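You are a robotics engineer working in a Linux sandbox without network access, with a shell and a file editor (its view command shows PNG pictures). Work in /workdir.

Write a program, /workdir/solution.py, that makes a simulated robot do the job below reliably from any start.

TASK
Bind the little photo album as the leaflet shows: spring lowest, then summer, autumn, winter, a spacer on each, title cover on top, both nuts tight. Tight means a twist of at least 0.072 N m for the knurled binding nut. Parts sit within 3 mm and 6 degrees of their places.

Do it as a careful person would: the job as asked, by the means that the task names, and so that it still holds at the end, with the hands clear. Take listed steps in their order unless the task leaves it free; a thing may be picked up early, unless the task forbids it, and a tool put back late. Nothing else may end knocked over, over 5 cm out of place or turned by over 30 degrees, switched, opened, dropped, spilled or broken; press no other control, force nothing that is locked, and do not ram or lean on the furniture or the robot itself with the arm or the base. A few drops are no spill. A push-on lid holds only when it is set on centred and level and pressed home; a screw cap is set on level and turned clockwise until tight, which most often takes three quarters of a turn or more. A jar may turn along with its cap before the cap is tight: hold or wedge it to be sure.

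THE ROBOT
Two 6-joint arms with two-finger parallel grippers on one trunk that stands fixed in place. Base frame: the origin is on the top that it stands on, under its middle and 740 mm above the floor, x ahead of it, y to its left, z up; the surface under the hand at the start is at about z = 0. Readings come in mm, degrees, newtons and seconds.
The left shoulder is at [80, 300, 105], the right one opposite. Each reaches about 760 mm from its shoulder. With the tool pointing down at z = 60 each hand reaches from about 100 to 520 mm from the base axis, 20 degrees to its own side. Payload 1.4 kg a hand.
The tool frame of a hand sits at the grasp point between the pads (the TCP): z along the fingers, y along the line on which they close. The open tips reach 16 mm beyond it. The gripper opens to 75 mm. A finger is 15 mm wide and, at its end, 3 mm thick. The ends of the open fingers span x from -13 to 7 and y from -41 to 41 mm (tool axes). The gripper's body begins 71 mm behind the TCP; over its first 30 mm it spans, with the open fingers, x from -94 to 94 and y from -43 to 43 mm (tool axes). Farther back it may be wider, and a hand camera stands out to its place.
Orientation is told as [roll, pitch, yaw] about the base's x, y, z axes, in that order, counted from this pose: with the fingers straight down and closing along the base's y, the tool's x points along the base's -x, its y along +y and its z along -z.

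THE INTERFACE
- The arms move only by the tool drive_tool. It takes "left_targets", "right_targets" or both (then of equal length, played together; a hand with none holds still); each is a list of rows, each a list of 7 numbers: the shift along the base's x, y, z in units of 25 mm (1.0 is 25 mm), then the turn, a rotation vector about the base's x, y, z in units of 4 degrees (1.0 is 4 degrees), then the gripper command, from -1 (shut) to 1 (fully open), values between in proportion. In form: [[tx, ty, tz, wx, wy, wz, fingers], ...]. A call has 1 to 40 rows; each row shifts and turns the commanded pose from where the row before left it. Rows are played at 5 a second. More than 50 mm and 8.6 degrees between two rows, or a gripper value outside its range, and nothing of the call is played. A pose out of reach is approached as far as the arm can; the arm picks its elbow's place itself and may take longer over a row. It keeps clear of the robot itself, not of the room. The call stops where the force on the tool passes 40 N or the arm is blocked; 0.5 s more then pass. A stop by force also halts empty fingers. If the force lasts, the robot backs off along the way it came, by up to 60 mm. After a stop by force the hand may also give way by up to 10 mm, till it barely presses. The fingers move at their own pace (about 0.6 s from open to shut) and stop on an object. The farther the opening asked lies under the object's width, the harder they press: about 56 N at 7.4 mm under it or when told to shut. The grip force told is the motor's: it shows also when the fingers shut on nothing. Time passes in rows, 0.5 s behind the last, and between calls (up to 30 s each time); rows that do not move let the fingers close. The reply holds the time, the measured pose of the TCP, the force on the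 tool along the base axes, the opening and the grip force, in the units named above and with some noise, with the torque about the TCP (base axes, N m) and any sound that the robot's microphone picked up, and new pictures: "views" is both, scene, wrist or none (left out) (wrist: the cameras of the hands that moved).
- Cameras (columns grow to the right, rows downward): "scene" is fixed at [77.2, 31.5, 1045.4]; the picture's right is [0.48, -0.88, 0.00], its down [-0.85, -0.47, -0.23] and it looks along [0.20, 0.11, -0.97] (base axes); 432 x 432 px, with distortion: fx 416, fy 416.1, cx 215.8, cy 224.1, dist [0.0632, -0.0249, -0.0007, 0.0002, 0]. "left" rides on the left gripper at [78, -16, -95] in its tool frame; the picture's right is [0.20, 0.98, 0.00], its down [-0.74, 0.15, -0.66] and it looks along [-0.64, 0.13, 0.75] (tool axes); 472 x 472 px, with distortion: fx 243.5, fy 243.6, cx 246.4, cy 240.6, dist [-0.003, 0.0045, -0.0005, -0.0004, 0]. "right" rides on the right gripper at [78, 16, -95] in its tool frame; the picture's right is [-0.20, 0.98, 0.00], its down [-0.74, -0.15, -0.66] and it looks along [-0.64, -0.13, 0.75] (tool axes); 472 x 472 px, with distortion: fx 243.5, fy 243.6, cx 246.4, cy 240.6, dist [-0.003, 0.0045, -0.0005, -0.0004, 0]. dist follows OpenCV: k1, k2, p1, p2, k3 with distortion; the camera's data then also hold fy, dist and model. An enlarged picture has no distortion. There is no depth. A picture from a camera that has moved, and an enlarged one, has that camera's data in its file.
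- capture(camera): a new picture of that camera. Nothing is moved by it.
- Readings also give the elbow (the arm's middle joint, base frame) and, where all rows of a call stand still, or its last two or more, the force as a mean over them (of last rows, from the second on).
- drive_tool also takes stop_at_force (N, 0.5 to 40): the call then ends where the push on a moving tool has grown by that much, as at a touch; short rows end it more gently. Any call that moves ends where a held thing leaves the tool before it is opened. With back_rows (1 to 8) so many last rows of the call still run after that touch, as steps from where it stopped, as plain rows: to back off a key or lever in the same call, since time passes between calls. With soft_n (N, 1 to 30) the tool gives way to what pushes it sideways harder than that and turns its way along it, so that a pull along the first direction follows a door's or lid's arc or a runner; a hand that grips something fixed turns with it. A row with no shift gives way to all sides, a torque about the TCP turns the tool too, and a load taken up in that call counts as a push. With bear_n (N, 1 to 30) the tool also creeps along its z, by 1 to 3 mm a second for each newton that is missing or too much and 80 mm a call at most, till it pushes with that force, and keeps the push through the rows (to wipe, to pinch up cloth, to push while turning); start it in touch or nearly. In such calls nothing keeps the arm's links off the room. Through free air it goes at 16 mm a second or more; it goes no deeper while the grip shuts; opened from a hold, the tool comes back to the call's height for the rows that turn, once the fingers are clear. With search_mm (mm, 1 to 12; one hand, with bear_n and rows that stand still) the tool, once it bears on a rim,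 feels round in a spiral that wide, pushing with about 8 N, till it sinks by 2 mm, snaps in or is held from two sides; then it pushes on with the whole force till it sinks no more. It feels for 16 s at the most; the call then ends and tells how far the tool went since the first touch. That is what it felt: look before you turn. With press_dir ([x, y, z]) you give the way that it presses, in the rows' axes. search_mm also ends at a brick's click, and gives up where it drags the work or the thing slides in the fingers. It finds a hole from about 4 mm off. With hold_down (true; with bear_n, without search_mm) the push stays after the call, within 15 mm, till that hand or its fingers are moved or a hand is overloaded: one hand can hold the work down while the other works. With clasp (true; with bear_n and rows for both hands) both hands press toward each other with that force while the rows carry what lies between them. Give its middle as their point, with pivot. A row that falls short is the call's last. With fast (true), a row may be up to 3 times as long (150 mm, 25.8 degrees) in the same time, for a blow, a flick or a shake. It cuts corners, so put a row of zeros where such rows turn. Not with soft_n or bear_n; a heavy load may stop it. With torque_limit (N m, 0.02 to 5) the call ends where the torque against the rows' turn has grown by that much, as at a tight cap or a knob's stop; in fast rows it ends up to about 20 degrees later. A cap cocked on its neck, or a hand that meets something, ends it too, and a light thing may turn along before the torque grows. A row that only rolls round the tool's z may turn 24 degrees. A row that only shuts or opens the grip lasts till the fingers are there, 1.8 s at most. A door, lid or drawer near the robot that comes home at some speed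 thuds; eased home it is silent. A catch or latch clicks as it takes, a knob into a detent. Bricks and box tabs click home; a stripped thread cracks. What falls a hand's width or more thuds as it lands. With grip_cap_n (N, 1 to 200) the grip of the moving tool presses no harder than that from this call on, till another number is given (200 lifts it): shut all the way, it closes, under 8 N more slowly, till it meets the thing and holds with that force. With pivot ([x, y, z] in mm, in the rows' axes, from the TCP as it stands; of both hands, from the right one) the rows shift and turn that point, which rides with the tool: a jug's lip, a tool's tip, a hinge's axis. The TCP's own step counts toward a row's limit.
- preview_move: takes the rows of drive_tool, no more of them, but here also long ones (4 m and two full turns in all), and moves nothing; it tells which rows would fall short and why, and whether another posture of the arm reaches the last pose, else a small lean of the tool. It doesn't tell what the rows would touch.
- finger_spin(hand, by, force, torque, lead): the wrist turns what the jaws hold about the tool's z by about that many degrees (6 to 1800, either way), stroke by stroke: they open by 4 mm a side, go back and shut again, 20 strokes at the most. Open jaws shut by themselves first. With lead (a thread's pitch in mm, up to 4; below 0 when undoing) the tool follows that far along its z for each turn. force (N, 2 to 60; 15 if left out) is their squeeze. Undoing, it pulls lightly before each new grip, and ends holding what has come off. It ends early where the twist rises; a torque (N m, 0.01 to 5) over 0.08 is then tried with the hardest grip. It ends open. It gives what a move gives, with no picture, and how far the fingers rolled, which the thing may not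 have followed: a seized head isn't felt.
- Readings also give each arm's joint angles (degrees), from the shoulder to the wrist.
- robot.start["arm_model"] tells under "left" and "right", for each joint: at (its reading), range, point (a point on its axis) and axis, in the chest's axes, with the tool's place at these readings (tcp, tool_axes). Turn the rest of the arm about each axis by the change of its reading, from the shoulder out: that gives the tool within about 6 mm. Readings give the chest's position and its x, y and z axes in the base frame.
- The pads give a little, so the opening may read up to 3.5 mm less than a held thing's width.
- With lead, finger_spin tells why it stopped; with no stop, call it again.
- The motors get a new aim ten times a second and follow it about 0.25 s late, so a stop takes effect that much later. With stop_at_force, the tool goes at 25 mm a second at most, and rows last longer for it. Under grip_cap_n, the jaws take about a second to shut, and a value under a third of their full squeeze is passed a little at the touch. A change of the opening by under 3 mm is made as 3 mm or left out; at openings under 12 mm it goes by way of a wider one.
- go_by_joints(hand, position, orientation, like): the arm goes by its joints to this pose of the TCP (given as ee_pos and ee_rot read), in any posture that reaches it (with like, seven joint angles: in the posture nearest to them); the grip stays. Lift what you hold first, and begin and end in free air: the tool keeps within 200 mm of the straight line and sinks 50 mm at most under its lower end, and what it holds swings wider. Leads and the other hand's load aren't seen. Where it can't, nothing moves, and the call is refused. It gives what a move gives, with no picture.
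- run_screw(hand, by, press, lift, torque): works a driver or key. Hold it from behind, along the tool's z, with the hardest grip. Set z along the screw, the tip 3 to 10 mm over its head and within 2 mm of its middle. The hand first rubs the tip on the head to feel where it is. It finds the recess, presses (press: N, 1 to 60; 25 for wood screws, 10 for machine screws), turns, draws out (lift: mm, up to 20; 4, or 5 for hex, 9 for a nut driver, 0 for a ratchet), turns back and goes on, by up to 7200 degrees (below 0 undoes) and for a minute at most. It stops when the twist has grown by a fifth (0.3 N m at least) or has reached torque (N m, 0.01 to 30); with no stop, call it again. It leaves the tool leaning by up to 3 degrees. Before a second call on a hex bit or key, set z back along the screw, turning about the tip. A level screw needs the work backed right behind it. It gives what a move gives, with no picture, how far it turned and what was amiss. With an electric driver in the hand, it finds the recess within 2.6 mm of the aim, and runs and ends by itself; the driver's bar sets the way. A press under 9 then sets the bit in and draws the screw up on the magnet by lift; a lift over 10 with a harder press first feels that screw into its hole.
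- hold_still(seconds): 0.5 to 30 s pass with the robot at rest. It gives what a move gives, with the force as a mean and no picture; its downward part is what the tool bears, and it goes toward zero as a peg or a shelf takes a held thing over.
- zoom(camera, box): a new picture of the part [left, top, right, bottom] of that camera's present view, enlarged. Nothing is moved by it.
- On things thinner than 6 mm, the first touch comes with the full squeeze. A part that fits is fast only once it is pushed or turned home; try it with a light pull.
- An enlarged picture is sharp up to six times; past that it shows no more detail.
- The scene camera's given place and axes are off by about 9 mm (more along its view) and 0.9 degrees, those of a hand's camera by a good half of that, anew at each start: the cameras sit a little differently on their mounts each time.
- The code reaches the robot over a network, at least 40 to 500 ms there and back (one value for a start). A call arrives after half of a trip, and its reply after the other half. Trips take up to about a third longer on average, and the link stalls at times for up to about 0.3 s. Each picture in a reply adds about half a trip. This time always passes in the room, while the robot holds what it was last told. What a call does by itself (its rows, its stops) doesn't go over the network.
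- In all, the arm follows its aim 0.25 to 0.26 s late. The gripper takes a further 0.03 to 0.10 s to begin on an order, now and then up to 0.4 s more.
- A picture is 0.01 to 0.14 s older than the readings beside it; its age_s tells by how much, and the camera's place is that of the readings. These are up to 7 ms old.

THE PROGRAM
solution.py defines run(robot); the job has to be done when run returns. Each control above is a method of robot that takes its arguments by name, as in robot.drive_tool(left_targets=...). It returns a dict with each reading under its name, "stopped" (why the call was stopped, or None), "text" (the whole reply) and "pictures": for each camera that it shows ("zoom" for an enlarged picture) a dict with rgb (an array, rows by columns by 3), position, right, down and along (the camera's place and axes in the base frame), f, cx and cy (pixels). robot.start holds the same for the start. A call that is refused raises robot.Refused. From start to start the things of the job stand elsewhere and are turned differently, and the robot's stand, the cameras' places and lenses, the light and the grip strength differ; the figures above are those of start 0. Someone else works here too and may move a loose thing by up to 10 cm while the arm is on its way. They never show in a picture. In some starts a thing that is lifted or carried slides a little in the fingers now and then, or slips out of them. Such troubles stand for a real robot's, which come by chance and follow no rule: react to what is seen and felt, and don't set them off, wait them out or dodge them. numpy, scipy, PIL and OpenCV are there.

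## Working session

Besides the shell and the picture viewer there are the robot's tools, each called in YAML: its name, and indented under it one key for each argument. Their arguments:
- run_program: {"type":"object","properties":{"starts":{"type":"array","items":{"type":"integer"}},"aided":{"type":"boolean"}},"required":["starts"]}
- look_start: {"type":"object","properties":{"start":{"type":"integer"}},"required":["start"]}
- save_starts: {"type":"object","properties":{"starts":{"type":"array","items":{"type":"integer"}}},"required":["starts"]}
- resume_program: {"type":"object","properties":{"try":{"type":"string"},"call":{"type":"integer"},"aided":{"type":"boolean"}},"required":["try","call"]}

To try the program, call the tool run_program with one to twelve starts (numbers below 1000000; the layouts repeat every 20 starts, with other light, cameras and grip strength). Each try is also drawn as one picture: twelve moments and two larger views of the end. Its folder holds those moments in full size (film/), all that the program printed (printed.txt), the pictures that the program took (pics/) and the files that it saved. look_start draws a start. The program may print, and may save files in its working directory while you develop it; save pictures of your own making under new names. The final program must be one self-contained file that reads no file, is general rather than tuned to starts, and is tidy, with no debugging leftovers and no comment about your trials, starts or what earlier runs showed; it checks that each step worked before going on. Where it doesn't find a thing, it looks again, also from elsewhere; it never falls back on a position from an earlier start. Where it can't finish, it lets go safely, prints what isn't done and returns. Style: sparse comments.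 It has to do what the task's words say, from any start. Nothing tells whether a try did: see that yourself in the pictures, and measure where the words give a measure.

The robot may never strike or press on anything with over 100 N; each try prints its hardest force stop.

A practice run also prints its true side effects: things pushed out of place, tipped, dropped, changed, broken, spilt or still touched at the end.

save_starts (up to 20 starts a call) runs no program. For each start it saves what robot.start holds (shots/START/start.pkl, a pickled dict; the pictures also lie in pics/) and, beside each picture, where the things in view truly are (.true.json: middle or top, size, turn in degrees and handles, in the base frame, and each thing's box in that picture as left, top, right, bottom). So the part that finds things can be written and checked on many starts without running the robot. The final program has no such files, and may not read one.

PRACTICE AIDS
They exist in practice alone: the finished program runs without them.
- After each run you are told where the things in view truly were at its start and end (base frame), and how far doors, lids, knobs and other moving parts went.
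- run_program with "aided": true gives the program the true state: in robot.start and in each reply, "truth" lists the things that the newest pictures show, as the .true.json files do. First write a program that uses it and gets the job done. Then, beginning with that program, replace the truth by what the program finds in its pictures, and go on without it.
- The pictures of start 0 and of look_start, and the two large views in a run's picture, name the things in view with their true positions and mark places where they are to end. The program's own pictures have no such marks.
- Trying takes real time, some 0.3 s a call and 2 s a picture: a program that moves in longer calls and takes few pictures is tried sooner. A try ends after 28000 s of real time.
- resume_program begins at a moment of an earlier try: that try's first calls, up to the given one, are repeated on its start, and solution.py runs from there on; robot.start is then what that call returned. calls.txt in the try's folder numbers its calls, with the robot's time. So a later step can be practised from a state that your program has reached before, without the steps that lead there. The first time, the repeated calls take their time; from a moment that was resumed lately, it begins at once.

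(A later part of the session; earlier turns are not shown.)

```bash
cd /workdir; cat src/i_nuts.py src/j_run.py
```

```text
NUT_GRIP_N, NUT_OPEN, NUT_DEPTH = 15, 26, 2.5
TIGHT_GRIP_N, TIGHT_NM, STROKE = 45, 0.14, 95
RELAYS = [(-58, -168), (70, -165), (70, -65), (70, 35), (-58, 40)]
NUT_HELD = np.array([1.5, 1.5, 1.5, 3, 3, 0.1])
ON_THREAD = np.array([0.5, 0.5, 4, 1, 1, 0.1])
FINGER_ENDS = np.array([[x, y, -h] for h in (0, 3, 6, 9) for x in np.linspace(7.5, -7 - 0.4 * h, 4)
                        for y in (-17, -12, -7, 7, 12, 17)])
FINGER_BACKS = np.array([[-7 - h, side * (16 + 0.35 * h), -h] for h in range(10, 90, 8) for side in (-1, 0, 1)])
MAT_BORDER = 4.0
ON_TIP_Z, SEATED_Z = POST_Z + NUT_H / 2, POST_Z + NUT_H / 2 - 3
LEANS = (0, 15, -15, 30, -30, 35, -35)
FLIP = frame(R=turn((180, 0, 0)))
UPRIGHT, FLAT, INVERTED = range(3)


def falls(top):
    """How a nut comes to rest when let go with its top that way, and how many degrees it falls."""
    tilt = np.degrees(np.arccos(np.clip(top[2], -1, 1)))
    rest = UPRIGHT if tilt < 38 else FLAT if tilt < 122 else INVERTED
    return rest, abs(tilt - 90 * rest)


def middle_height(top):
    return NUT_H / 2 * abs(top[2]) + NUT_R * np.hypot(top[0], top[1])


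class Binder(Stacker):
    """Screws the nuts on the posts. A nut's z points to the end that is taken for its top."""

    def top_end(self, view, nut):
        """Both ends look alike, but a nut that has toppled off a board points away from it."""
        beside = [[apply(nut, (0, y, sign * z)) * [1, 1, 0] + [0, 0, MAT_Z] for y in (-8, 0, 8) for z in (18, 22, 26)]
                  for sign in (-1, 1)]
        behind, before = is_blue(view.at(np.array([view.pixels(np.array(points)) for points in beside]))).mean(1)
        vote = nut[2, 2] if stands(nut) else behind - before
        if self.last_nut is not None:
            vote += (3 if apart(nut, self.last_nut) < 30 else 0.2) * nut[:3, 2] @ self.last_nut[:3, 2]
        self.last_nut = nut if vote > 0 else nut @ FLIP
        print("   top", round(vote, 2), behind, before, self.last_nut[:3, 2])  #D
        return self.last_nut

    def inspect(self, rough):
        """A nut's pose from a close look, and that picture."""
        fits = []
        for skip in (0, 2, 5):
            arm = self.approach(rough[:3, 3], (190, 230, 280), skip, 30)
            view = arm and arm.look(rough[:3, 3], 2.5)
            middle = arm and spot_near(view, rough, 30)
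            if middle is not None:
                fits.append((*pose_nut(view, middle), view))
                print("inspect", view.n, getattr(view, "info", None), (inv(self.jig) @ fits[-1][0])[:3, 3], round(fits[-1][1], 2), view.alt[:4])  #D
            elif skip and not fits:
                raise Lost(rough)
            if fits and fits[-1][1] > 0.7:
                break
        nut, share, view = max(fits, key=lambda fit: fit[1])
        if share < 0.55:
            self.not_nuts.append(rough)
            raise Lost(rough)
        return self.top_end(view, nut), view

    def grazes(self, tool):
        """Whether the fingers' sloping backs would touch the album or its posts."""
        x, y, z = apply(inv(self.jig) @ tool, FINGER_BACKS).T
        over = (np.abs(x) < HALF_WIDTH + 4) & (np.abs(y + 63) < PAGE_LENGTH / 2 + 4)
        return (over & (z < POST_Z + np.where(y > -MARGIN - 3, 10, -3))).any()

    def crowding(self, view, nut, tools):
        """For each grip, how far the open fingers come too near a board's edge, a block, a post or the other nut."""
        half, step = 45, 0.75
        points, rgb, seen = view.from_above(np.r_[nut[:2, 3], MAT_Z], half, step)
        mat = cv2.morphologyEx(np.uint8(is_blue(rgb) & seen), cv2.MORPH_OPEN, np.ones((3, 3), np.uint8))
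        to_board = step * cv2.distanceTransform(1 - mat, cv2.DIST_L2, 5) - MAT_BORDER
        others = [other[:3, 3] for other in self.known["nut"]] + list(apply(self.jig, POSTS))
        costs = []
        for tool in tools:
            fingers = apply(tool, FINGER_ENDS)
            i, j = np.rint((fingers - points[0, 0])[:, :2] / step).astype(int).T
            if nut[2, 3] < 11.5:
                cost = 12 * np.max((2.5 - to_board[i, j]) * (fingers[:, 2] < MAT_Z + 2), initial=0)
            else:
                cost = 15 * ((to_board[i, j] > 2 - MAT_BORDER) & seen[i, j]).mean() * (nut[2, 3] < 25)
            gap = min(np.linalg.norm((fingers - other)[:, :2], axis=1).min() for other in others)
            costs.append(cost + 12 * max(0, NUT_R + 2 - gap) + 60 * self.grazes(tool))
        return costs

    def relay_pose(self, arm, screwer, held, blocked=()):
        """The tool's pose that leaves the held nut on the mat as nearly upright as can be, and how it will rest."""
        options = []
        for (x, y), swing, lean in itertools.product(RELAYS, range(-120, 121, 30), LEANS):
            spot = apply(self.jig, (x, y, MAT_Z))
            R = hand(arm.azimuth(spot) + swing, lean)
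            top = R @ held[:3, 2]
            tool = frame(spot + [0, 0, middle_height(top)] - R @ held[:3, 3], R)
            rest, fall = falls(top)
            cost = 100 * rest + fall + 0.1 * abs(lean) + 0.05 * abs(swing) + 0.01 * apart(tool, arm.tool())
            cost += 0.2 * max(0, 260 - np.linalg.norm(spot - screwer.base))
            options.append((cost, len(options), tool, rest, spot, np.degrees(np.arctan2(top[1], top[0]))))
        for _, _, tool, rest, spot, toward in sorted(options):
            regrips = [hand(toward + 180, 30), hand(toward, -30)] if rest == FLAT else [hand(screwer.azimuth(spot) + 60)]
            if all(np.linalg.norm(other[:3, 3] - spot) > 45 for other in [*self.known["nut"], *blocked]) \
                    and not self.grazes(tool) and self.ease(arm, [tool]) > 5 \
                    and any(self.ease(screwer, [frame(spot + [0, 0, 3], R)]) > 8 for R in regrips):
                return tool, rest
        return None, None

    def plan_nut(self, view, nut, screwer, failed):
        """The arm and grip for a nut, and whether it can go straight to the post."""
        grips, axis = [], np.degrees(np.arctan2(nut[1, 2], nut[0, 2]))
        for arm in self.arms:
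            azimuth = arm.azimuth(nut[:3, 3])
            yaws = azimuth + np.arange(-105, 106, 15) if stands(nut) else axis + np.arange(0, 360, 90)
            for yaw, lean, aside in itertools.product(yaws, LEANS[:5], (0,) if stands(nut) else (0, 3, -3)):
                tool = frame(nut[:3, 3] + aside * nut[:3, 2], hand(yaw, lean)) @ frame((0, 0, NUT_DEPTH))
                rest = min(falls(hand(0, to) @ (inv(tool) @ nut)[:3, 2])[0] for to in LEANS)
                direct = nut[2, 2] > 0.7 and lean == 0 and arm is screwer
                cost = 30 * (rest + 1 - direct) + 0.2 * abs(lean) + 2 * abs(aside)
                cost += 0.04 * abs(wrap(yaw - azimuth)) + 8 * (lean < 0) * stands(nut)
                cost += sum(25 * (apart(tool, f) < 8 and np.linalg.norm(turn_of(tool @ inv(f))) < 20) for f in failed)
                grips.append((cost, arm, tool, direct, rest))
        costs = np.array([grip[0] for grip in grips]) + self.crowding(view, nut, [grip[2] for grip in grips])
        for k in np.argsort(costs):
            _, arm, tool, direct, rest = grips[k]
            if self.ease(arm, [tool, tool @ frame((0, 0, -30))]) > 3 \
                    and (direct or self.relay_pose(arm, screwer, inv(tool) @ nut)[1] == rest):
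                print("plan nut", arm.side, round(grips[k][0]), round(costs[k]), round(yaw_of(tool)), round(180 - tilt_of(tool)), (inv(tool) @ nut)[:3, 2:].T.ravel(), direct, rest)  #D
                return arm, tool, direct
        self.not_nuts.append(nut)
        raise Lost(nut)

    def refit_nut(self, arm, nut, slack, error_mm):
        view = arm.look(nut[:3, 3], 3)
        pose, share = fit_nut(view, nut, slack, error_mm)
        print("   nut", view.n, getattr(view, "info", None), (pose - nut)[:3, 3], round(tilt_of(pose), 1), round(share, 2))  #D
        return pose, share

    def pick_nut(self, arm, nut, tool):
        """Takes the nut; gives its pose in the tool's frame."""
        slack, offset = STANDING if stands(nut) else LYING, (tool - nut)[:3, 3]
        arm.grip = 0.5
        self.travel(arm, tool @ frame((0, 0, -30)))
        view = arm.look(nut[:3, 3], 2.5)
        places, middle = [nut[:3, 3]], spot_near(view, nut, 25)
        if middle is not None:
            places.append(view.pose[:3, 3] + unit(middle - view.pose[:3, 3]) * apart(view.pose, nut))
        fits = [fit_nut(view, frame(place, nut[:3, :3]), slack, 4) for place in places]
        seen, share = max(fits, key=lambda fit: fit[1])
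        print("   nut", view.n, getattr(view, "info", None), (seen - nut)[:3, 3], round(share, 2))  #D
        if share < 0.55:
            raise Lost(nut)
        if not stands(nut):
            tool = level((0, 0, 0), wrap(2 * (yaw_of(seen) - yaw_of(nut))) / 2) @ tool
        nut, tool = seen, frame(seen[:3, 3] + offset, tool[:3, :3])
        arm.grip = 2 * NUT_OPEN / OPEN - 1
        arm.settle(tool @ frame((0, 0, -14)), 1.5)
        if apart(arm.tool(), tool) > 20 or np.linalg.norm(turn_of(tool @ inv(arm.tool()))) > 5:
            raise Lost(nut)
        for k in range(5):
            seen, share = self.refit_nut(arm, nut, slack / 2, 2.5)
            if share < 0.4:
                raise Lost(nut)
            nut, tool = seen, frame(seen[:3, 3] + offset, tool[:3, :3])
            error = (inv(tool) @ arm.tool())[:3, 3]
            print("   grip error", error, turn_of(inv(tool) @ arm.tool()))  #D
            if (np.abs(error) < np.array([0.9, 1.5, 1.0]) + 0.2 * k).all():
                break
            if np.linalg.norm(error[:2]) > 3.5:
                arm.settle(tool @ frame((0, 0, -14)), 1.5)
            arm.settle(tool, 0.8)
        else:
            raise Lost(nut)
        if not arm.grasp(2 * NUT_R - 0.5, NUT_GRIP_N):
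            raise Lost(nut)
        arm.source = arm.tool()
        held = inv(arm.source) @ nut
        arm.move(up(arm.source, 25), 6)
        return self.nut_in_hand(arm, held)

    def nut_in_hand(self, arm, held):
        view = arm.look((arm.tool() @ held)[:3, 3], 4)
        for error_mm in (1.5, 4):
            pose, share = fit_nut(view, view.tool @ held, NUT_HELD * error_mm / 1.5, error_mm)
            print("   in hand", view.n, getattr(view, "info", None), (inv(view.tool) @ pose)[:3, 2:].T.ravel(), round(share, 2))  #D
            if share > 0.45:
                return inv(view.tool) @ pose
        raise Lost(view.tool)

    def relay(self, arm, screwer, held):
        """Sets the nut down on the jig's mat; gives its place."""
        self.last_nut, blocked = arm.source @ held, []
        while (tool := self.relay_pose(arm, screwer, held, blocked)[0]) is not None:
            self.travel(arm, up(tool, 12))
            held = self.nut_in_hand(arm, held)
            nut = tool @ held
            tool = up(tool, MAT_Z + middle_height(nut[:3, 2]) - nut[2, 3])
            arm.settle(up(tool, -0.3), 1.2, 4)
            if (arm.tool() - tool)[2, 3] < 4:
                self.last_nut = nut
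                arm.fingers(NUT_OPEN + 4)
                arm.move(arm.tool() @ frame((0, 0, -30)), 6)
                arm.grip = 1.0
                return frame(nut[:3, 3] * [1, 1, 0] + [0, 0, MAT_Z + NUT_H / 2])
            print("BLOCKED relay", (inv(self.jig) @ tool)[:3, 3])  #D
            blocked.append(tool)
        raise Lost(arm.tool())

    def fetch(self, screwer, near, rough=None):
        """Gets a nut upright into that hand; gives its pose in the tool's frame."""
        failed = []
        for _ in range(16):
            rough = self.locate("nut", ["nut"], near) if rough is None else rough
            self.forget("nut", rough)
            tool = None
            try:
                nut, view = self.inspect(rough)
                self.forget("nut", nut)
                arm, tool, direct = self.plan_nut(view, nut, screwer, failed)
                held = self.pick_nut(arm, nut, tool)
                if direct and held[2, 2] < -0.99:
                    return held
                rough = self.relay(arm, screwer, held)
            except Lost as lost:
                print("LOST nut", lost.near)  #D
                failed += [] if tool is None else [tool]
                near, rough = self.let_go(self.busy or screwer, lost.near), None
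        raise Failed("no nut could be taken")

    def at_post(self, arm, post, z, yaw=STROKE):
        place = apply(self.jig, post + [0, 0, z])
        return frame(place, hand(arm.azimuth(place) + yaw))

    def screwer(self, post):
        """The arm that has most room to turn at the post."""
        def room(arm):
            tools = [self.at_post(arm, post, POST_Z, yaw) for yaw in (-STROKE, 0, STROKE)]
            return min(self.ease(arm, tools), 10) - 0.01 * np.linalg.norm(tools[0][:3, 3] - arm.base)
        return max(self.arms, key=room)

    def heel(self):
        """A slight lean of the turning hand that keeps the album's far end down."""
        return turn(0.4 * self.jig[:3, 0])

    def aim(self, arm, held, jig, post):
        """The held nut's middle from the post's foot, and the line of sight, along which that is less sure."""
        held, view = self.nut_in_hand(arm, held), arm.look()
        if abs(held[2, 2]) < 0.985:
            raise Lost(view.tool)
        jig = self.track_jig(view, jig)
        middle, eye = (inv(jig) @ view.tool @ held)[:3, 3], (inv(jig) @ view.pose)[:3, 3]
        print("   aim", middle - post, arm.read("force"), round(180 - tilt_of(inv(jig) @ view.tool), 1))  #D
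        return held, jig, middle - post, (eye - middle) / (eye - middle)[2]

    def hover(self, arm, held, jig, post, higher):
        """Brings the bore just over the post's tip; gives the tool's place at which they are in line."""
        upright = self.at_post(arm, post, ON_TIP_Z)[:3, :3]
        for k in range(7):
            held, jig, middle, ray = self.aim(arm, held, jig, post)
            miss = middle + higher * ray - [0, 0, ON_TIP_Z + 4]
            place = arm.tool()[:3, 3] - jig[:3, :3] @ miss
            if np.linalg.norm(miss[:2]) < 0.6 + 0.12 * k and abs(miss[2]) < 1.8:
                return held, jig, place
            if miss[2] < -3.5:
                arm.plumb(arm.tool()[:3, 3], 3 - miss[2])
            else:
                arm.settle(frame(place, upright), 0.5, 4)
        raise Lost(arm.tool())

    def set_on(self, arm, held, post):
        """Presses the nut onto the post's tip and gives it half a turn; False if it slides past the thread."""
        jig, source, higher = self.jig, arm.source, 0.0
        self.travel(arm, self.at_post(arm, post, ON_TIP_Z + 12) @ frame(-held[:3, 3]))
        for _ in range(5):
            held, jig, place = self.hover(arm, held, jig, post, higher)
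            lag = arm.land(place, 4, 5)
            arm.source = arm.tool()
            for turned in (False, True):
                held, jig, middle, ray = self.aim(arm, held, jig, post)
                threaded = middle - ray * (middle[:2] @ ray[:2]) / (ray[:2] @ ray[:2])
                centred = np.linalg.norm(threaded[:2]) < 1.1 + 0.5 * turned and abs(threaded[2] - middle[2] - higher) < 3
                print("   seat", threaded, lag)  #D
                if not centred or not SEATED_Z - 2.5 - turned < threaded[2] < SEATED_Z + 1.7:
                    break
                if turned:
                    arm.drive([[0, 0, max(lag - 2, 0), 0, 0, 0], np.zeros(6)])
                    arm.fingers(NUT_OPEN)
                    return True
                arm.twist(arm.tool()[:3, 3], -STROKE, 0, self.heel(), torque_limit=TIGHT_NM)
            if turned:
                arm.twist(arm.tool()[:3, 3], STROKE)
            arm.plumb(arm.tool()[:3, 3], ON_TIP_Z + 5 - middle[2])
            arm.source = source
            if middle[2] + higher < SEATED_Z - 2:
                return False
            if middle[2] > ON_TIP_Z - 2:
                higher = np.clip(ON_TIP_Z - middle[2], -2, 2)
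        raise Lost(arm.tool())

    def on_thread(self, arm, post, z):
        """Turns the open hand back; gives the nut's pose and its height if it sits on the post, else None."""
        tool = self.at_post(arm, post, z - NUT_DEPTH)
        if apart(arm.tool(), tool) > 10:
            arm.grip = 2 * NUT_OPEN / OPEN - 1
            self.travel(arm, up(tool, 22))
        else:
            place = arm.tool()[:3, 3]
            arm.twist(np.r_[place[:2], max(place[2], tool[2, 3])], STROKE)
        jig = self.track_jig(arm.look(), self.jig)
        for guess in (z, z - 2.5, z + 2.5):
            nut, share = self.refit_nut(arm, jig @ frame(post + [0, 0, guess]), ON_THREAD, 3)
            offset = (inv(jig) @ nut)[:3, 3] - post
            print("   thread", offset, (arm.tool() - nut)[:3, 3], six_of(inv(self.jig) @ jig))  #D
            if share > 0.55 and np.linalg.norm(offset[:2]) < 2 and offset[2] < SEATED_Z + 2:
                return nut, offset[2]
        return None

    def screw(self, arm, post):
        """Turns the nut down stroke by stroke till, on the cover, its twist has stopped the hand twice."""
        home, z, stops = self.seat(len(ORDER) - 1)[2, 3] + NUT_H / 2, SEATED_Z, 0
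        for stroke in range(24):
            seen = self.on_thread(arm, post, z)
            if seen is None:
                raise Lost(arm.tool())
            nut, z = seen
            if stops >= 2 and z < home + 2.5:
                return
            if stops >= 3 or stroke >= 8 and z > SEATED_Z - 1:
                raise Failed("a nut does not run down its thread")
            tool = frame(nut[:3, 3] - [0, 0, NUT_DEPTH], hand(arm.azimuth(nut[:3, 3]) + STROKE))
            if arm.tool()[2, 3] > POST_Z + 8:
                arm.settle(up(tool, 11), 1.5)
            arm.settle(tool, 1.1, 4)
            arm.source = arm.tool()
            if not arm.grasp(2 * NUT_R - 0.5, TIGHT_GRIP_N if z < SEATED_Z - 1.5 else NUT_GRIP_N):
                raise Lost(nut)
            arm.twist(tool[:3, 3], -STROKE, 4.5, self.heel(), torque_limit=TIGHT_NM)
            stops = stops + 1 if "torque" in arm.stop else 0
            print("TURN", stroke, stops, round(wrap(yaw_of(arm.tool()) - yaw_of(tool))), arm.read("force"), arm.read("torque"))  #D
            arm.fingers(NUT_OPEN)
        raise Failed("a nut does not come tight")

    def put_on(self, arm, post, near):
        """Starts a nut on the post, turning it over if it does not catch."""
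        rough = None
        for _ in range(5):
            held = self.fetch(arm, near, rough)
            if self.set_on(arm, held, post):
                return
            print("THROUGH")  #D
            rough = self.relay(arm, arm, held @ FLIP)
        raise Failed("a nut does not catch on its thread")

    def fasten(self, post):
        arm, near = self.screwer(post), None
        for _ in range(6):
            try:
                if near is None or self.on_thread(arm, post, SEATED_Z - 2) is None:
                    self.put_on(arm, post, near)
                self.screw(arm, post)
                self.nutted += 1
                return self.let_go(arm, None)
            except Lost as lost:
                print("LOST at post", lost.near)  #D
                near = self.recover(lost)
        raise Failed("a nut could not be put on")

    def shove(self, arm, edge, heading, by):
        """Pushes the album along by a point of its cover's edge, with the side of the shut fingers."""
        way = turn((0, 0, heading))[:, 0]
        tools = [self.jig @ frame(edge - 9 * way - [0, 0, 6], hand(heading + yaw)) for yaw in (90, -90)]
        tool = max(tools, key=lambda tool: min(self.ease(arm, [tool]), 10))
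        self.travel(arm, up(tool, 25))
        arm.fingers(0)
        arm.settle(up(tool, 12), 1.5)
        arm.settle(tool, 1.5)
        arm.settle(frame((6.5 + by) * self.jig[:3, :3] @ way) @ tool, 0.8)
        arm.settle(tool, 2)
        self.rise(arm)
        arm.fingers(OPEN)

    def look_over(self):
        """Turning the nuts may swing the album's far end onto a block; it is pushed back till it drops."""
        arm, last = self.busy, len(ORDER) - 1
        for pushes in range(5):
            seen = self.see_layer(arm, last, False, -50)
            if seen is None:
                raise Failed("the cover is not seen in its place")
            aside, _, z = apply(seen, (0, -100, 0))
            print("   height", z - self.seat(last)[2, 3], aside)  #D
            if z < self.seat(last)[2, 3] + 1.1:
                return
            if pushes == 4:
                raise Failed("the album does not lie flat")
            if abs(aside) > 1.2:
                edge = np.copysign(HALF_WIDTH, aside), -100, 0
                self.shove(arm, apply(seen, edge), 180 * (aside > 0), abs(aside) + 2)
            else:
                self.shove(arm, apply(seen, (0, far_end("title"), 0)), 90, 3.5)
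def dump(**more):  #D
    LOG.flush(0); pickle.dump(more, LOG.out); LOG.out.flush()  #D
    u = __import__("resource").getrusage(0); print("USAGE", round(u.ru_utime + u.ru_stime), "s", u.ru_maxrss // 1024, "MB")  #D
class Spy:  #D
    def __init__(self, robot):  #D
        self.robot, self.start, self.n, self.Refused = robot, robot.start, 0, robot.Refused  #D
    def __getattr__(self, name):  #D
        def call(**k):  #D
            self.n += 1  #D
            return getattr(self.robot, name)(**k)  #D
        return call  #D
def save(b, robot, step):  #D
    d = dict(b.__dict__); d["busy"] = None if b.busy is None else b.arms.index(b.busy); d["step"] = step  #D
    d["arms"] = [{k: v for k, v in a.__dict__.items() if k not in ("robot", "reading")} for a in b.arms]  #D
    pickle.dump(d, open(f"state_{robot.n}.pkl", "wb")); print("STATE", robot.n, step)  #D
RESUME = None  #D
def begin(robot):  #D
    if RESUME is None or robot.start["time"] < 1: return Binder(robot), 0  #D
    class R: pass  #D
    R.start = pickle.load(open(f"/workdir/shots/{int(RESUME[0].split('start')[1]) % 20}/start.pkl", "rb"))  #D
    b = Binder(R); d = pickle.load(open(f"/workdir/runs/{RESUME[0]}/state_{RESUME[1]}.pkl", "rb"))  #D
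    for a, k in zip(b.arms, d.pop("arms")):  #D
        a.__dict__.update(k); a.robot = robot; a.take(robot.start)  #D
    d["busy"] = None if d["busy"] is None else b.arms[d["busy"]]  #D
    b.__dict__.update(d); robot.n = RESUME[1]  #D
    return b, d["step"]  #D
def run(robot):
    binder = Binder(robot)  #F
    robot = Spy(robot); binder, first = begin(robot)  #D
    steps = [("calibration", binder.prepare)]
    steps += [(f"layer {k + 1} ({kind})", functools.partial(binder.stack, k)) for k, kind in enumerate(ORDER)]
    steps += [(f"nut {k + 1}", functools.partial(binder.fasten, post)) for k, post in enumerate(POSTS)]
    steps += [("last check", binder.look_over)]
    for k, (_, step) in enumerate(steps):
        if k < first: continue  #D
        save(binder, robot, k)  #D
        try:
            step()
        except Exception as trouble:
            say("Not done:", ", ".join(name for name, _ in steps[k:]), "-", trouble)
            print(__import__("traceback").format_exc())  #D
            break
    else:
        say("The album is bound and both nuts are tight.")
    for arm in sorted(binder.arms, key=lambda arm: arm is not binder.busy):
        try:
            binder.let_go(arm, None)
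            binder.park(arm)
        except (Lost, robot.Refused):
            say(f"The {arm.side} arm could not be parked.")
    dump(jig=binder.jig)  #D
```

```bash
cd /workdir; cat src/f_arm.py src/g_cell.py
```

```text
# The tool frame here lies between the very ends of the fingers.
TIP = np.array([0.0, 0.0, 16.0])
TIP_CORNER = np.array([5.5, 1.8, -1.0])
FINGER = np.array([[7.5, -1, 1.5], [-7, -1, 1.5], [7.5, 4, 1.5], [-7, 4, 1.5], [9, -1, -70], [-45, -1, -70],
                   [9, 36, -70], [-45, 36, -70]], float)
CALIBRATION_SLACK = np.array([7, 7, 7, 0.7, 0.7, 0.7, 1, 1, 1, 3, 3, 3, 10, 10, 6, 0.7, 0.7, 3])


class Arm:
    """An arm's joints, calibration and moves. Poses are true ones, in the table's frame."""

    def __init__(self, robot, side):
        self.robot, self.side, self.reading = robot, side, robot.start
        model = robot.start["arm_model"][side]
        used = np.linalg.norm(model["axis"], axis=1) > 0.5
        chest = frame(robot.start["chest position"], np.array(robot.start["chest axes"], float).T)
        self.q0, self.limits = np.array(model["at"])[used], np.array(model["range"])[used]
        self.pivots = apply(chest, np.array(model["point"])[used])
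        self.axes = unit(np.array(model["axis"])[used] @ chest[:3, :3].T)
        self.tcp0 = chest @ frame(model["tcp"], Rotation.from_matrix(np.array(model["tool_axes"]).T).as_matrix())
        self.used, self.base = used, self.pivots[0] * [1, 1, 0]
        first = View(robot.start["pictures"][side])
        self.lens, self.size = np.r_[first.f, first.c], first.rgb.shape[0]
        self.mount = inv(self.tcp()) @ first.pose
        self.tips = inv(self.mount) @ frame(TIP)
        self.errors, self.sightings = np.zeros(18), []
        self.grip, self.load, self.source, self.stop = 1.0, None, None, ""
        self.take(robot.start)

    def read(self, name):
        return np.array(self.reading[f"{self.side}_{name}"], float)

    def tcp(self):
        R = Rotation.from_euler("xyz", self.read("ee_rot"), degrees=True).as_matrix()
        return frame(self.read("ee_pos"), R @ hand(0))

    def chain(self, q):
        R, t, pivots, axes = np.eye(3), np.zeros(3), [], []
        for pivot, axis, angle in zip(self.pivots, self.axes, q - self.q0):
            pivots.append(R @ pivot + t)
            axes.append(R @ axis)
            Q = turn(axis * angle)
            R, t = R @ Q, t + R @ (pivot - Q @ pivot)
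        return frame(t, R) @ self.tcp0, np.array(pivots), np.array(axes)

    def joints_for(self, tcp, q):
        for _ in range(25):
            at, pivots, axes = self.chain(q)
            error = np.r_[tcp[:3, 3] - at[:3, 3], 200 * np.radians(turn_of(tcp @ inv(at)))]
            if np.linalg.norm(error) < 0.02:
                return q
            J = np.r_[np.cross(axes, at[:3, 3] - pivots).T, 200 * axes.T]
            step = np.degrees(np.linalg.solve(J.T @ J + 25 * np.eye(6), J.T @ error))
            q = q + step * min(1, 25 / np.abs(step).max())
        return None

    def joints(self, tcp):
        rough = self.read("joint angles")[self.used]
        q = self.joints_for(tcp, rough)
        return rough if q is None else q

    def take(self, reading):
        self.reading = reading
        self.q = self.joints(self.tcp())

    def footing(self, errors):
        return frame(self.base) @ shift(errors[12:]) @ frame(-self.base)

    def camera_at(self, q, errors):
        return self.footing(errors) @ self.chain(q + errors[6:12])[0] @ shift(errors[:6]) @ self.mount

    def tool(self, q=None):
        return self.camera_at(self.q if q is None else q, self.errors) @ self.tips

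    def azimuth(self, point):
        return np.degrees(np.arctan2(point[1] - self.base[1], point[0] - self.base[0]))

    def solve(self, tool, near=None):
        """Joint readings that put the tool there and their margin to the limits."""
        e = self.errors
        tcp = inv(self.footing(e)) @ tool @ inv(shift(e[:6]) @ self.mount @ self.tips)
        if near is None:
            sign, azimuth = np.sign(self.axes[0, 2]), self.azimuth(tool[:3, 3])
            near = np.array([sign * azimuth, 25, 85, 60, 90, -sign * wrap(yaw_of(tool) - azimuth)])
        q = self.joints_for(tcp, near + e[6:12])
        if q is None:
            return None, -99.0
        q = q - e[6:12]
        return q, min((q - self.limits[:, 0]).min(), (self.limits[:, 1] - q).min())

    def bulk(self, q):
        """Spheres (x, y, z, radius) round the camera, the gripper's body and the wrist."""
        tool = self.tool(q)
        body = apply(tool, [[-72, 0, -107], [-20, 62, -95], [-20, -62, -95], inv(self.tips)[:3, 3]])
        wrist = apply(self.footing(self.errors), self.chain(q + self.errors[6:12])[1][3:5])
        return np.c_[np.r_[body, wrist], [25, 22, 22, 24, 42, 42]]

    def calibrate(self):
        """Fits mount, joint and base errors to all true camera poses that were measured."""
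        def misfit(errors):
            gaps = [six_of(inv(self.camera_at(q, errors)) @ true) for q, true in self.sightings]
            return np.r_[(np.array(gaps) / [0.8, 0.8, 0.8, 0.15, 0.15, 0.15]).ravel(), errors / CALIBRATION_SLACK]
        self.errors = least_squares(misfit, self.errors, loss="soft_l1", f_scale=2, x_scale=CALIBRATION_SLACK,
                                    max_nfev=15).x

    def look(self, point=None, zoom=2.0, between=False):
        """A picture of the hand's camera, enlarged round a point. The fingers hide nothing between them."""
        if point is None:
            view = View(self.robot.capture(camera=self.side)["pictures"][self.side])
        else:
            local = apply(inv(self.tool() @ inv(self.tips)), point)
            half = int(self.size / zoom / 2)
            u, v = np.clip(local[:2] / max(local[2], 1) * self.lens[:2] + self.lens[2:], half, self.size - half)
            box = [int(u) - half, int(v) - half, int(u) + half, int(v) + half]
            view = View(self.robot.zoom(camera=self.side, box=box)["pictures"]["zoom"])
            view.zoom = view.f[0] / self.lens[0]
        view.q, view.pose = self.q, self.camera_at(self.q, self.errors)
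        view.tool = view.pose @ self.tips
        half_gap = self.read("grip_width") / 2
        for side in () if between else (1, -1):
            view.hide(apply(view.tool, (FINGER + [0, half_gap, 0]) * [1, side, 1]))
        view.hide(apply(view.tool, list(itertools.product((34, -90), (-80, 80), (-86, -95)))))
        view.side, view.n, view.width = self.side, len(LOG), 2 * half_gap  #D
        LOG.append(view)  #D
        return view

    def measure_tips(self, views):
        """Places the fingertips in the camera's frame from pictures with the fingers open."""
        view = views[-1]
        lights = [v.rgb.mean(2) + 1.5 * np.maximum(v.rgb[..., 2] - 1.15 * v.rgb[..., 0], 0) for v in views]
        light = cv2.GaussianBlur(np.max(lights, 0), (0, 0), 0.7)
        half_gap = self.read("grip_width") / 2
        corners = np.array([TIP_CORNER + [0, half_gap, 0]] * 2) * [[1, -1, 1], [1, 1, 1]]
        expected, marks = view.pixels(apply(view.pose @ self.tips, corners)), []
        for u, v in expected.astype(int):
            reach = int(40 * view.zoom)
            top, left = max(v - reach, 0), max(u - reach, 0)
            patch = cv2.resize(light[top:v + reach, left:u + reach], None, fx=4, fy=4, interpolation=cv2.INTER_CUBIC)
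            dark, bright = np.percentile(patch[-8:], 8), np.percentile(patch, 60)
            count, labels, stats, _ = cv2.connectedComponentsWithStats(np.uint8(patch < dark + 0.3 * (bright - dark)))
            fingers = [k for k in range(1, count) if stats[k, 1] + stats[k, 3] == len(patch) and stats[k, 1] > 0]
            if not fingers or bright < 1.5 * dark:
                return False
            rows, columns = np.nonzero(labels == max(fingers, key=lambda k: stats[k, 3]))
            end = rows <= rows.min() + 3 * view.zoom
            marks.append([left + (columns[end].mean() + 0.5) / 4 - 0.5, top + rows.min() / 4 - 0.5])
        fit = least_squares(lambda d: (view.pixels(apply(view.pose @ self.tips, corners + d)) - marks).ravel(),
                            np.zeros(3))
        print("tips", self.side, fit.x, fit.fun, np.array(marks).ravel())  #D
        if np.abs(fit.fun).max() > 1.8 * view.zoom or np.linalg.norm(fit.x) > 25:
            return False
        self.tips = self.tips @ frame(fit.x)
        return True

    def drive(self, steps, **options):
        rows = [[*(np.asarray(s[:3]) / 25).tolist(), *(np.asarray(s[3:]) / 4).tolist(), self.grip] for s in steps]
        for k in range(0, len(rows), 40):
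            self.take(self.robot.drive_tool(**{f"{self.side}_targets": rows[k:k + 40]}, **options))
            self.stop = self.reading["stopped"] or ""
            if self.stop:
                print("stopped", self.stop, self.read("grip_width"))  #D
                self.take(self.robot.hold_still(seconds=1))
            if self.load and self.read("grip_width") < 0.6 * self.load:
                self.load = None
                raise Lost(self.tool())
            if self.stop:
                return False
        return True

    def fingers(self, width):
        self.grip, self.load = float(np.clip(2 * width / OPEN - 1, -1, 1)), None
        self.drive([np.zeros(6)] * 3)

    def grasp(self, width, force):
        """Shuts the fingers and tells whether they hold something of that width."""
        self.grip = -1.0
        self.drive([np.zeros(6)] * 3, grip_cap_n=force)
        print("   width", self.read("grip_width"), self.read("grip_force"))  #D
        if -4 < self.read("grip_width") - width < 2:
            self.load = width
        return self.load is not None

    def route(self, goal):
        """Joint readings along a straight way, or along a swing of the joints where there is none."""
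        q, start = self.q, self.tool()
        span, twist = goal[:3, 3] - start[:3, 3], turn_of(goal @ inv(start))
        short = np.linalg.norm(span) < 60 and np.linalg.norm(twist) < 20
        end, margin = self.solve(goal, q if short else None)
        if margin < 0:
            print("UNREACHABLE", goal[:3, 3])  #D
            raise Lost(goal)
        n = 2 + int(np.linalg.norm(span) / 25 + np.linalg.norm(twist) / 8)
        way = [q]
        for s in np.arange(1, n + 1) / n:
            step, margin = self.solve(frame(start[:3, 3] + s * span, turn(s * twist) @ start[:3, :3]), way[-1])
            if margin < 0:
                break
            way.append(step)
        return np.array(way if np.abs(way[-1] - end).max() < 1 and len(way) > n else [q, end])

    def move(self, goal, pace=28.0, **options):
        """One eased move of at most pace mm a row; it ends a few millimetres off, as the joints stick."""
        way = self.route(goal)
        knots = np.linspace(0, 1, len(way))
        for n in itertools.count(1):
            ease = (1 - np.cos(np.linspace(0, np.pi, n + 1))) / 2
            tcps = [self.chain(q)[0] for q in np.array([np.interp(ease, knots, j) for j in way.T]).T]
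            steps = np.array([np.r_[b[:3, 3] - a[:3, 3], turn_of(b @ inv(a))] for a, b in zip(tcps, tcps[1:])])
            if (np.linalg.norm(steps.reshape(n, 2, 3), axis=2) <= [pace, min(8, 0.3 * pace + 2)]).all():
                return self.drive(np.r_[steps, np.zeros((2, 6))], **options)

    def twist(self, place, yaw, press=0.0, axes=np.eye(3), **options):
        """Turns the upright tool about a place to that yaw from the arm's own direction, pressing by some mm."""
        start = wrap(yaw_of(self.tool()) - self.azimuth(place))
        first, q, tcps = self.tool(), self.q, [self.chain(self.q)[0]]
        n = 2 + int(abs(yaw - start) / 6.5)
        lean = turn_of(first[:3, :3] @ (axes @ hand(self.azimuth(place) + start)).T)
        for s in np.arange(1, n + 1) / n:
            rest = max(0.0, 1 - 4 * s)
            R = turn(rest * lean) @ axes @ hand(self.azimuth(place) + start + s * (yaw - start))
            q, margin = self.solve(frame(place + rest * (first[:3, 3] - place), R), q)
            if margin < 0:
                break
            tcps.append(self.chain(q)[0])
        steps = [np.r_[b[:3, 3] - a[:3, 3], turn_of(b @ inv(a))] for a, b in zip(tcps, tcps[1:])]
        down = np.array([0, 0, -press, 0, 0, 0])
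        return self.drive([down, *steps, 0 * down, -0.85 * down, 0 * down], **options)

    def step(self, place, dz):
        """A short step up or down that steers back toward the upright through a place."""
        aside = 0 if place is None else np.clip(0.9 * (place - self.tool()[:3, 3])[:2], -0.8, 0.8)
        self.drive([[*np.zeros(2) + aside, dz, 0, 0, 0], np.zeros(6), np.zeros(6)])
        print("      step", dz, self.tool()[:3, 3], self.read("force"))  #D

    def plumb(self, place, height):
        """Rises by that height, keeping over the place."""
        for _ in range(int(height / 2) + 8):
            if self.tool()[2, 3] > place[2] + height - 1:
                break
            self.step(place, 2.5)

    def land(self, place, gap, force, most=26):
        """Sinks, steering through the gap under the place, till it pushes with about that force; gives its lag."""
        top, idle, depth, lag = self.tool()[2, 3], self.read("force")[2], 0.0, 0.0
        while depth < 26 and self.tool()[2, 3] > place[2] - most:
            free = self.tool()[2, 3] > place[2] - gap and depth < 10
            depth += 1.25 if free else 2
            self.step(place if free else None, -1.25 if free else -2)
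            lag = depth - (top - self.tool()[2, 3])
            if lag > 6 + force or lag > 4 and self.read("force")[2] - idle > force - 1:
                break
        return lag

    def rub(self, place):
        """Slides what bears on a rim toward a place and a little beyond, till it drops in."""
        start = self.tool()[:3, 3]
        beyond = place + 0.7 * unit((place - start) * [1, 1, 0])
        for _ in range(6):
            self.step(beyond, -0.25)
            at = self.tool()[:3, 3]
            if at[2] < start[2] - 1.2 or np.linalg.norm((beyond - at)[:2]) < 0.3 \
                    or self.read("force") @ unit((start - place) * [1, 1, 0]) > 8:
                break

    def nudge(self, goal, gain=0.8, **options):
        """Part of the way to a pose close by; turns too small to matter are left out."""
        at = self.tool()
        twist = turn_of(goal @ inv(at))
        twist *= np.clip(np.linalg.norm(twist) / 0.6, 0.3, 1)
        return self.move(frame(at[:3, 3] + gain * (goal - at)[:3, 3], turn(gain * twist) @ at[:3, :3]), 4, **options)

    def settle(self, goal, tolerance=1.0, tries=5):
        for _ in range(tries):
            at = self.tool()
            print("      settle", six_of(inv(level(goal[:3, 3], 0)) @ at)[:3], turn_of(at @ inv(goal)))  #D
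            if apart(at, goal) < tolerance and np.linalg.norm(turn_of(goal @ inv(at))) < tolerance:
                return True
            if self.read("force") @ unit((at - goal)[:3, 3]) > 8:
                print("      blocked", self.read("force"))  #D
                break
            self.nudge(goal)
        return False
SAFE_Z = 80.0


class Cell:
    """Both arms at the table: getting about, calibrating and finding things."""

    def __init__(self, robot):
        self.arms = [Arm(robot, "left"), Arm(robot, "right")]
        self.jig, self.busy, self.surveyed = None, None, []
        self.known = {kind: [] for kind in [*TINTS, "nut"]}
        self.nutted, self.not_nuts, self.last_nut = 0, [], None

    def clearance(self, arm, q):
        """The hand's room to its arm's foot, the table, the album, the leaflet, the walls and what may hang there."""
        balls = arm.bulk(q)
        foot = np.interp(balls[:4, 2], (130, 180), (70, 38)) + balls[:4, 3]
        least = (np.linalg.norm(balls[:4, :2] - arm.base[:2], axis=1) - foot).min()
        for jig in [level((300, y, 0), 0) for y in (-110, 250)] if self.jig is None else [self.jig]:
            x, y, z = apply(inv(jig), balls[:, :3]).T
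            side = np.abs(y + 63)
            album = np.max([np.abs(x) - 30, side - 78, z - 46], 0)
            leaflet = np.maximum((205 + 0.55 * z - x) * 0.87, side - 215)
            walls = (635 - x - side) * 0.7 - np.interp((635 - x + side) * 0.7, (750, 950), (0, 100))
            least = min(least, (np.min([z - 15, album, leaflet, walls], 0) - balls[:, 3]).min())
        return least

    def ease(self, arm, tools):
        """The least margin to the joints' limits at and above these poses; below zero if one is barred."""
        least = 99.0
        for tool in tools + [up(tool, SAFE_Z + 5 - tool[2, 3]) for tool in tools]:
            q, margin = arm.solve(tool)
            if margin < 0 or self.clearance(arm, q) < 3:
                return -1.0
            least = min(least, margin)
        return least

    def vantages(self, arm, point, distance, swings=(0, 45, -45, 90, -90), slant=0):
        found = []
        for swing, lean in itertools.product(swings, (-10, 5, 20, 35, 50)):
            R = hand(arm.azimuth(point) + swing, lean)
            camera = frame(R=R) @ inv(arm.tips)
            ray = camera[:3, :3] @ unit([0, -0.42, 1])
            tool = frame(point - distance * ray - camera[:3, 3], R)
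            if tool[2, 3] < 65 or np.linalg.norm(tool[:2, 3] - arm.base[:2]) < 150:
                continue
            q, margin = arm.solve(tool)
            if margin > 4 and self.clearance(arm, q) > 15:
                found.append((abs(np.degrees(np.arccos(-ray[2])) - slant) + 0.08 * abs(swing), tool))
        return [tool for _, tool in sorted(found, key=lambda f: f[0])]

    def rise(self, arm, height=SAFE_Z):
        at = arm.tool()
        while at[2, 3] < height - 6 and arm.solve(up(at, height - at[2, 3]), arm.q)[1] < 0:
            height -= 8
        if at[2, 3] < height - 6:
            arm.move(up(at, height - at[2, 3]), 14)

    def cross(self, arm, goal):
        """Goes to a pose in free air, drawing the arm in first if the straight way is tight."""
        gaps = [self.clearance(arm, q) for q in arm.route(goal)]
        stops = [goal]
        if min(gaps) < min(gaps[0], gaps[-1], 3) - 4:
            print("   detour", np.round(gaps))  #D
            stops = [self.drawn_in(arm, arm.azimuth(pose[:3, 3])) for pose in (arm.tool(), goal)] + stops
        for stop in stops:
            if not arm.move(stop, 20):
                raise Lost(arm.tool())

    def drawn_in(self, arm, azimuth):
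        return frame(arm.base + turn((0, 0, azimuth)) @ [210, 0, 150], hand(azimuth, 15))

    def travel(self, arm, goal):
        """Up, across and down, with the other arm out of the way."""
        if self.busy not in (None, arm):
            self.park(self.busy)
        self.busy, at = arm, arm.tool()
        if np.linalg.norm((goal - at)[:2, 3]) > 20 or np.linalg.norm(turn_of(goal @ inv(at))) > 12:
            self.rise(arm)
            self.cross(arm, up(goal, max(0, SAFE_Z - goal[2, 3])))
        if apart(arm.tool(), goal) > (3 if goal[2, 3] < SAFE_Z else 15):
            arm.move(goal, 12)

    def park(self, arm):
        for azimuth in np.sign(arm.base[1]) * np.array([60, 45, 30, 15, 0, -10]):
            pose = self.drawn_in(arm, azimuth)
            q, margin = arm.solve(pose)
            if margin > 2 and self.clearance(arm, q) > 30:
                break
        self.rise(arm)
        if apart(arm.tool(), pose) > 30:
            self.cross(arm, pose)
        self.busy = None if self.busy is arm else self.busy

    def let_go(self, arm, near):
        """Puts what the hand holds back where it was taken, opens and rises; tells where to look for it."""
        try:
            if arm.load and apart(arm.tool(), arm.source) > 8:
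                self.travel(arm, up(arm.source, 10))
                arm.settle(up(arm.source, 0.5), 1.5)
                near = arm.source[:3, 3]
        except Lost as lost:
            near = lost.near
        arm.fingers(min(OPEN, arm.read("grip_width") + 14))
        self.rise(arm)
        arm.fingers(OPEN)
        return near

    def sight(self, arm, view, search=False):
        """Adds the camera's true pose, as the jig tells it, to the arm's calibration."""
        seen = find_jig(view) if search else fit_jig(view, self.jig, (14, 8, 5, 3, 2, 1.5))
        print("sight", view.n, arm.side, getattr(view, "info", None), None if seen is None or self.jig is None else six_of(inv(self.jig) @ seen))  #D
        if seen is None:
            return False
        if self.jig is None:
            self.jig = level(seen[:3, 3] * [1, 1, 0], yaw_of(seen))
        arm.sightings.append((view.q, self.jig @ inv(seen) @ view.pose))
        arm.calibrate()
        return True

    def calibrate(self, arm):
        side = np.sign(arm.base[1])
        rows = (-63, -63 + side * 70, -63 + side * 140)
        spots = [np.array([320, side * y, 0]) for y in (80, 250, -80)]
        if self.jig is not None:
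            spots = [apply(self.jig, (20, y, 0)) for y in rows] + spots
        for spot in spots:
            poses = self.vantages(arm, spot, 330)
            if poses:
                self.travel(arm, poses[0])
                if self.sight(arm, arm.look(), True):
                    break
        else:
            raise Failed("the jig was not found")
        self.park(self.arms[arm is self.arms[0]])
        close = []
        for swing, distance, x in ((0, 230, 50), (50, 260, -10), (90, 210, 20), (-50, 260, 60), (-90, 210, 0),
                                   (0, 300, 10)):
            for y in rows:
                poses = self.vantages(arm, apply(self.jig, (x, y, 0)), distance, (swing,))
                if poses:
                    self.travel(arm, poses[0])
                    self.sight(arm, arm.look())
                    close.append(arm.look(arm.tool()[:3, 3], 2))
                    break
        for azimuth in side * np.array([60, 30, 0, -30]) if len(arm.sightings) >= 3 else ():
            if arm.measure_tips(close):
                return
            pose = self.drawn_in(arm, azimuth)
            if self.ease(arm, [pose]) > 2:
                self.travel(arm, pose)
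                close.append(arm.look(arm.tool()[:3, 3], 2))
        raise Failed(f"the {arm.side} arm could not be calibrated")

    def prepare(self):
        self.park(self.arms[1])
        for arm in self.arms:
            self.calibrate(arm)

    def note(self, kind, pose):
        self.forget(kind, pose)
        self.known[kind].append(pose)

    def forget(self, kind, pose):
        self.known[kind] = [p for p in self.known[kind] if kind in ("spacer", "nut") and apart(p, pose) > 12]

    def scan(self, view, kind, centre, half, z):
        """Parts of this kind that lie round the centre with their top near z, but not on the stack."""
        found = []
        for score, guess in spot_parts(view, kind, np.r_[centre[:2], z], half):
            pose, share = fit_part(view, kind, guess, np.array([3, 3, 4, 1.5, 1.5, 4]))
            stacked = np.linalg.norm((pose - self.jig)[:2, 3]) < 15 and pose[2, 3] < POST_Z - 2
            if share > (0.82 if kind == "spacer" else 0.72) and abs(pose[2, 3] - z) < 7 and not stacked:
                print("   found", kind, view.n, six_of(inv(self.jig) @ pose), round(float(score), 2), view.info)  #D
                if all(apart(pose, other) > 12 for other in found):
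                    found.append(pose)
                if kind != "spacer":
                    break
        return found

    def hide_posts(self, view, jig, spare):
        for k, post in enumerate(POSTS):
            r, top = (NUT_R + spare, POST_Z + 5 + 2 * spare) if k < self.nutted else (4, POST_Z)
            view.hide(apply(jig, post + np.array(list(itertools.product((-r, r), (-r, r), (33 - spare, top))))))

    def scan_nuts(self, view):
        """Rough places of what may be loose nuts."""
        def over_album(middle):
            x, y, _ = apply(inv(self.jig), middle)
            return abs(x) < HALF_WIDTH + 2 and abs(y + 63) < PAGE_LENGTH / 2 + 2

        self.hide_posts(view, self.jig, 4)
        found = [frame(middle) for z in (12, 41) for middle in spot_nuts(view, z) if over_album(middle) == (z > 30)]
        print("   nuts", view.n, [(inv(self.jig) @ nut)[:3, 3].round() for nut in found])  #D
        return [nut for nut in found if (inv(self.jig) @ nut)[0, 3] < 235
                and sum(apart(nut, other) < 12 for other in self.not_nuts) < 2]

    def approach(self, spot, distances, skip=0, slant=0):
        """Brings a hand's camera to one of the best vantages of a spot and gives that arm."""
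        arms = sorted(self.arms, key=lambda arm: np.linalg.norm(spot - arm.base) - 60 * (arm is self.busy))
        for arm, distance in itertools.product(arms, distances):
            poses = self.vantages(arm, spot, distance, slant=slant)
            if poses:
                self.travel(arm, poses[skip % len(poses)])
                return arm
        return None

    def recover(self, lost):
        """Lets go, and finds the jig anew if the trouble was there; tells where to look for the thing."""
        near = self.let_go(self.busy, lost.near) if self.busy else lost.near
        if np.linalg.norm(lost.near[:2] - self.jig[:2, 3]) < 70:
            arm = self.approach(apply(self.jig, (20, -63, 0)), (300, 260, 340))
            seen = arm and find_jig(arm.look())
            print("   refind", None if seen is None else six_of(inv(self.jig) @ seen))  #D
            if seen is not None and np.linalg.norm(six_of(inv(self.jig) @ seen) * [1, 1, 0, 0, 0, 2.5]) > 4:
                self.jig = level(seen[:3, 3] * [1, 1, 0], yaw_of(seen))
        return near

    def survey(self, spot, kinds, sought, skip):
        """Looks at a spot on the table and notes what lies round it; the sought thing may lie at any height."""
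        arm = self.approach(spot, (300, 260, 340), skip)
        view = arm and arm.look()
        for kind in kinds if arm else ():
            for z in (REST_Z, MAT_Z, 0, 28, 40) if kind == sought else (REST_Z,):
                found = self.scan_nuts(view) if kind == "nut" else self.scan(view, kind, spot, 200, z + THICK[kind])
                for pose in found:
                    self.note(kind, pose)
                if found or kind == "nut":
                    break

    def locate(self, kind, wanted, near=None):
        """Where a thing of this kind lies; looks about till one is seen."""
        spots = [(60, -63), (20, -340), (20, 220), (-60, -300), (110, -340), (-60, 220), (120, 220),
                 (-90, -63), (20, -200), (20, 90), (20, -460), (20, 340)]
        spots = [apply(self.jig, (x, y, 0)) for x, y in spots]
        if near is not None:
            self.known[kind] = []
            spots = [near * [1, 1, 0]] * 2 + sorted(spots, key=lambda spot: np.linalg.norm(spot - near))
        else:
            spots.sort(key=lambda spot: sum(np.linalg.norm(spot - s) < 1 for s in self.surveyed))
        for spot in spots * 2:
            if self.known[kind]:
                return min(self.known[kind], key=lambda pose: apart(pose, self.jig if near is None else frame(near)))
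            visits = sum(np.linalg.norm(spot - s) < 1 for s in self.surveyed)
            self.surveyed.append(spot)
            self.survey(spot, [k for k in wanted if k in ("spacer", "nut") or not self.known[k]],
                        kind if near is not None or visits else None, 2 * visits)
        raise Failed(f"no {kind} was found")
```

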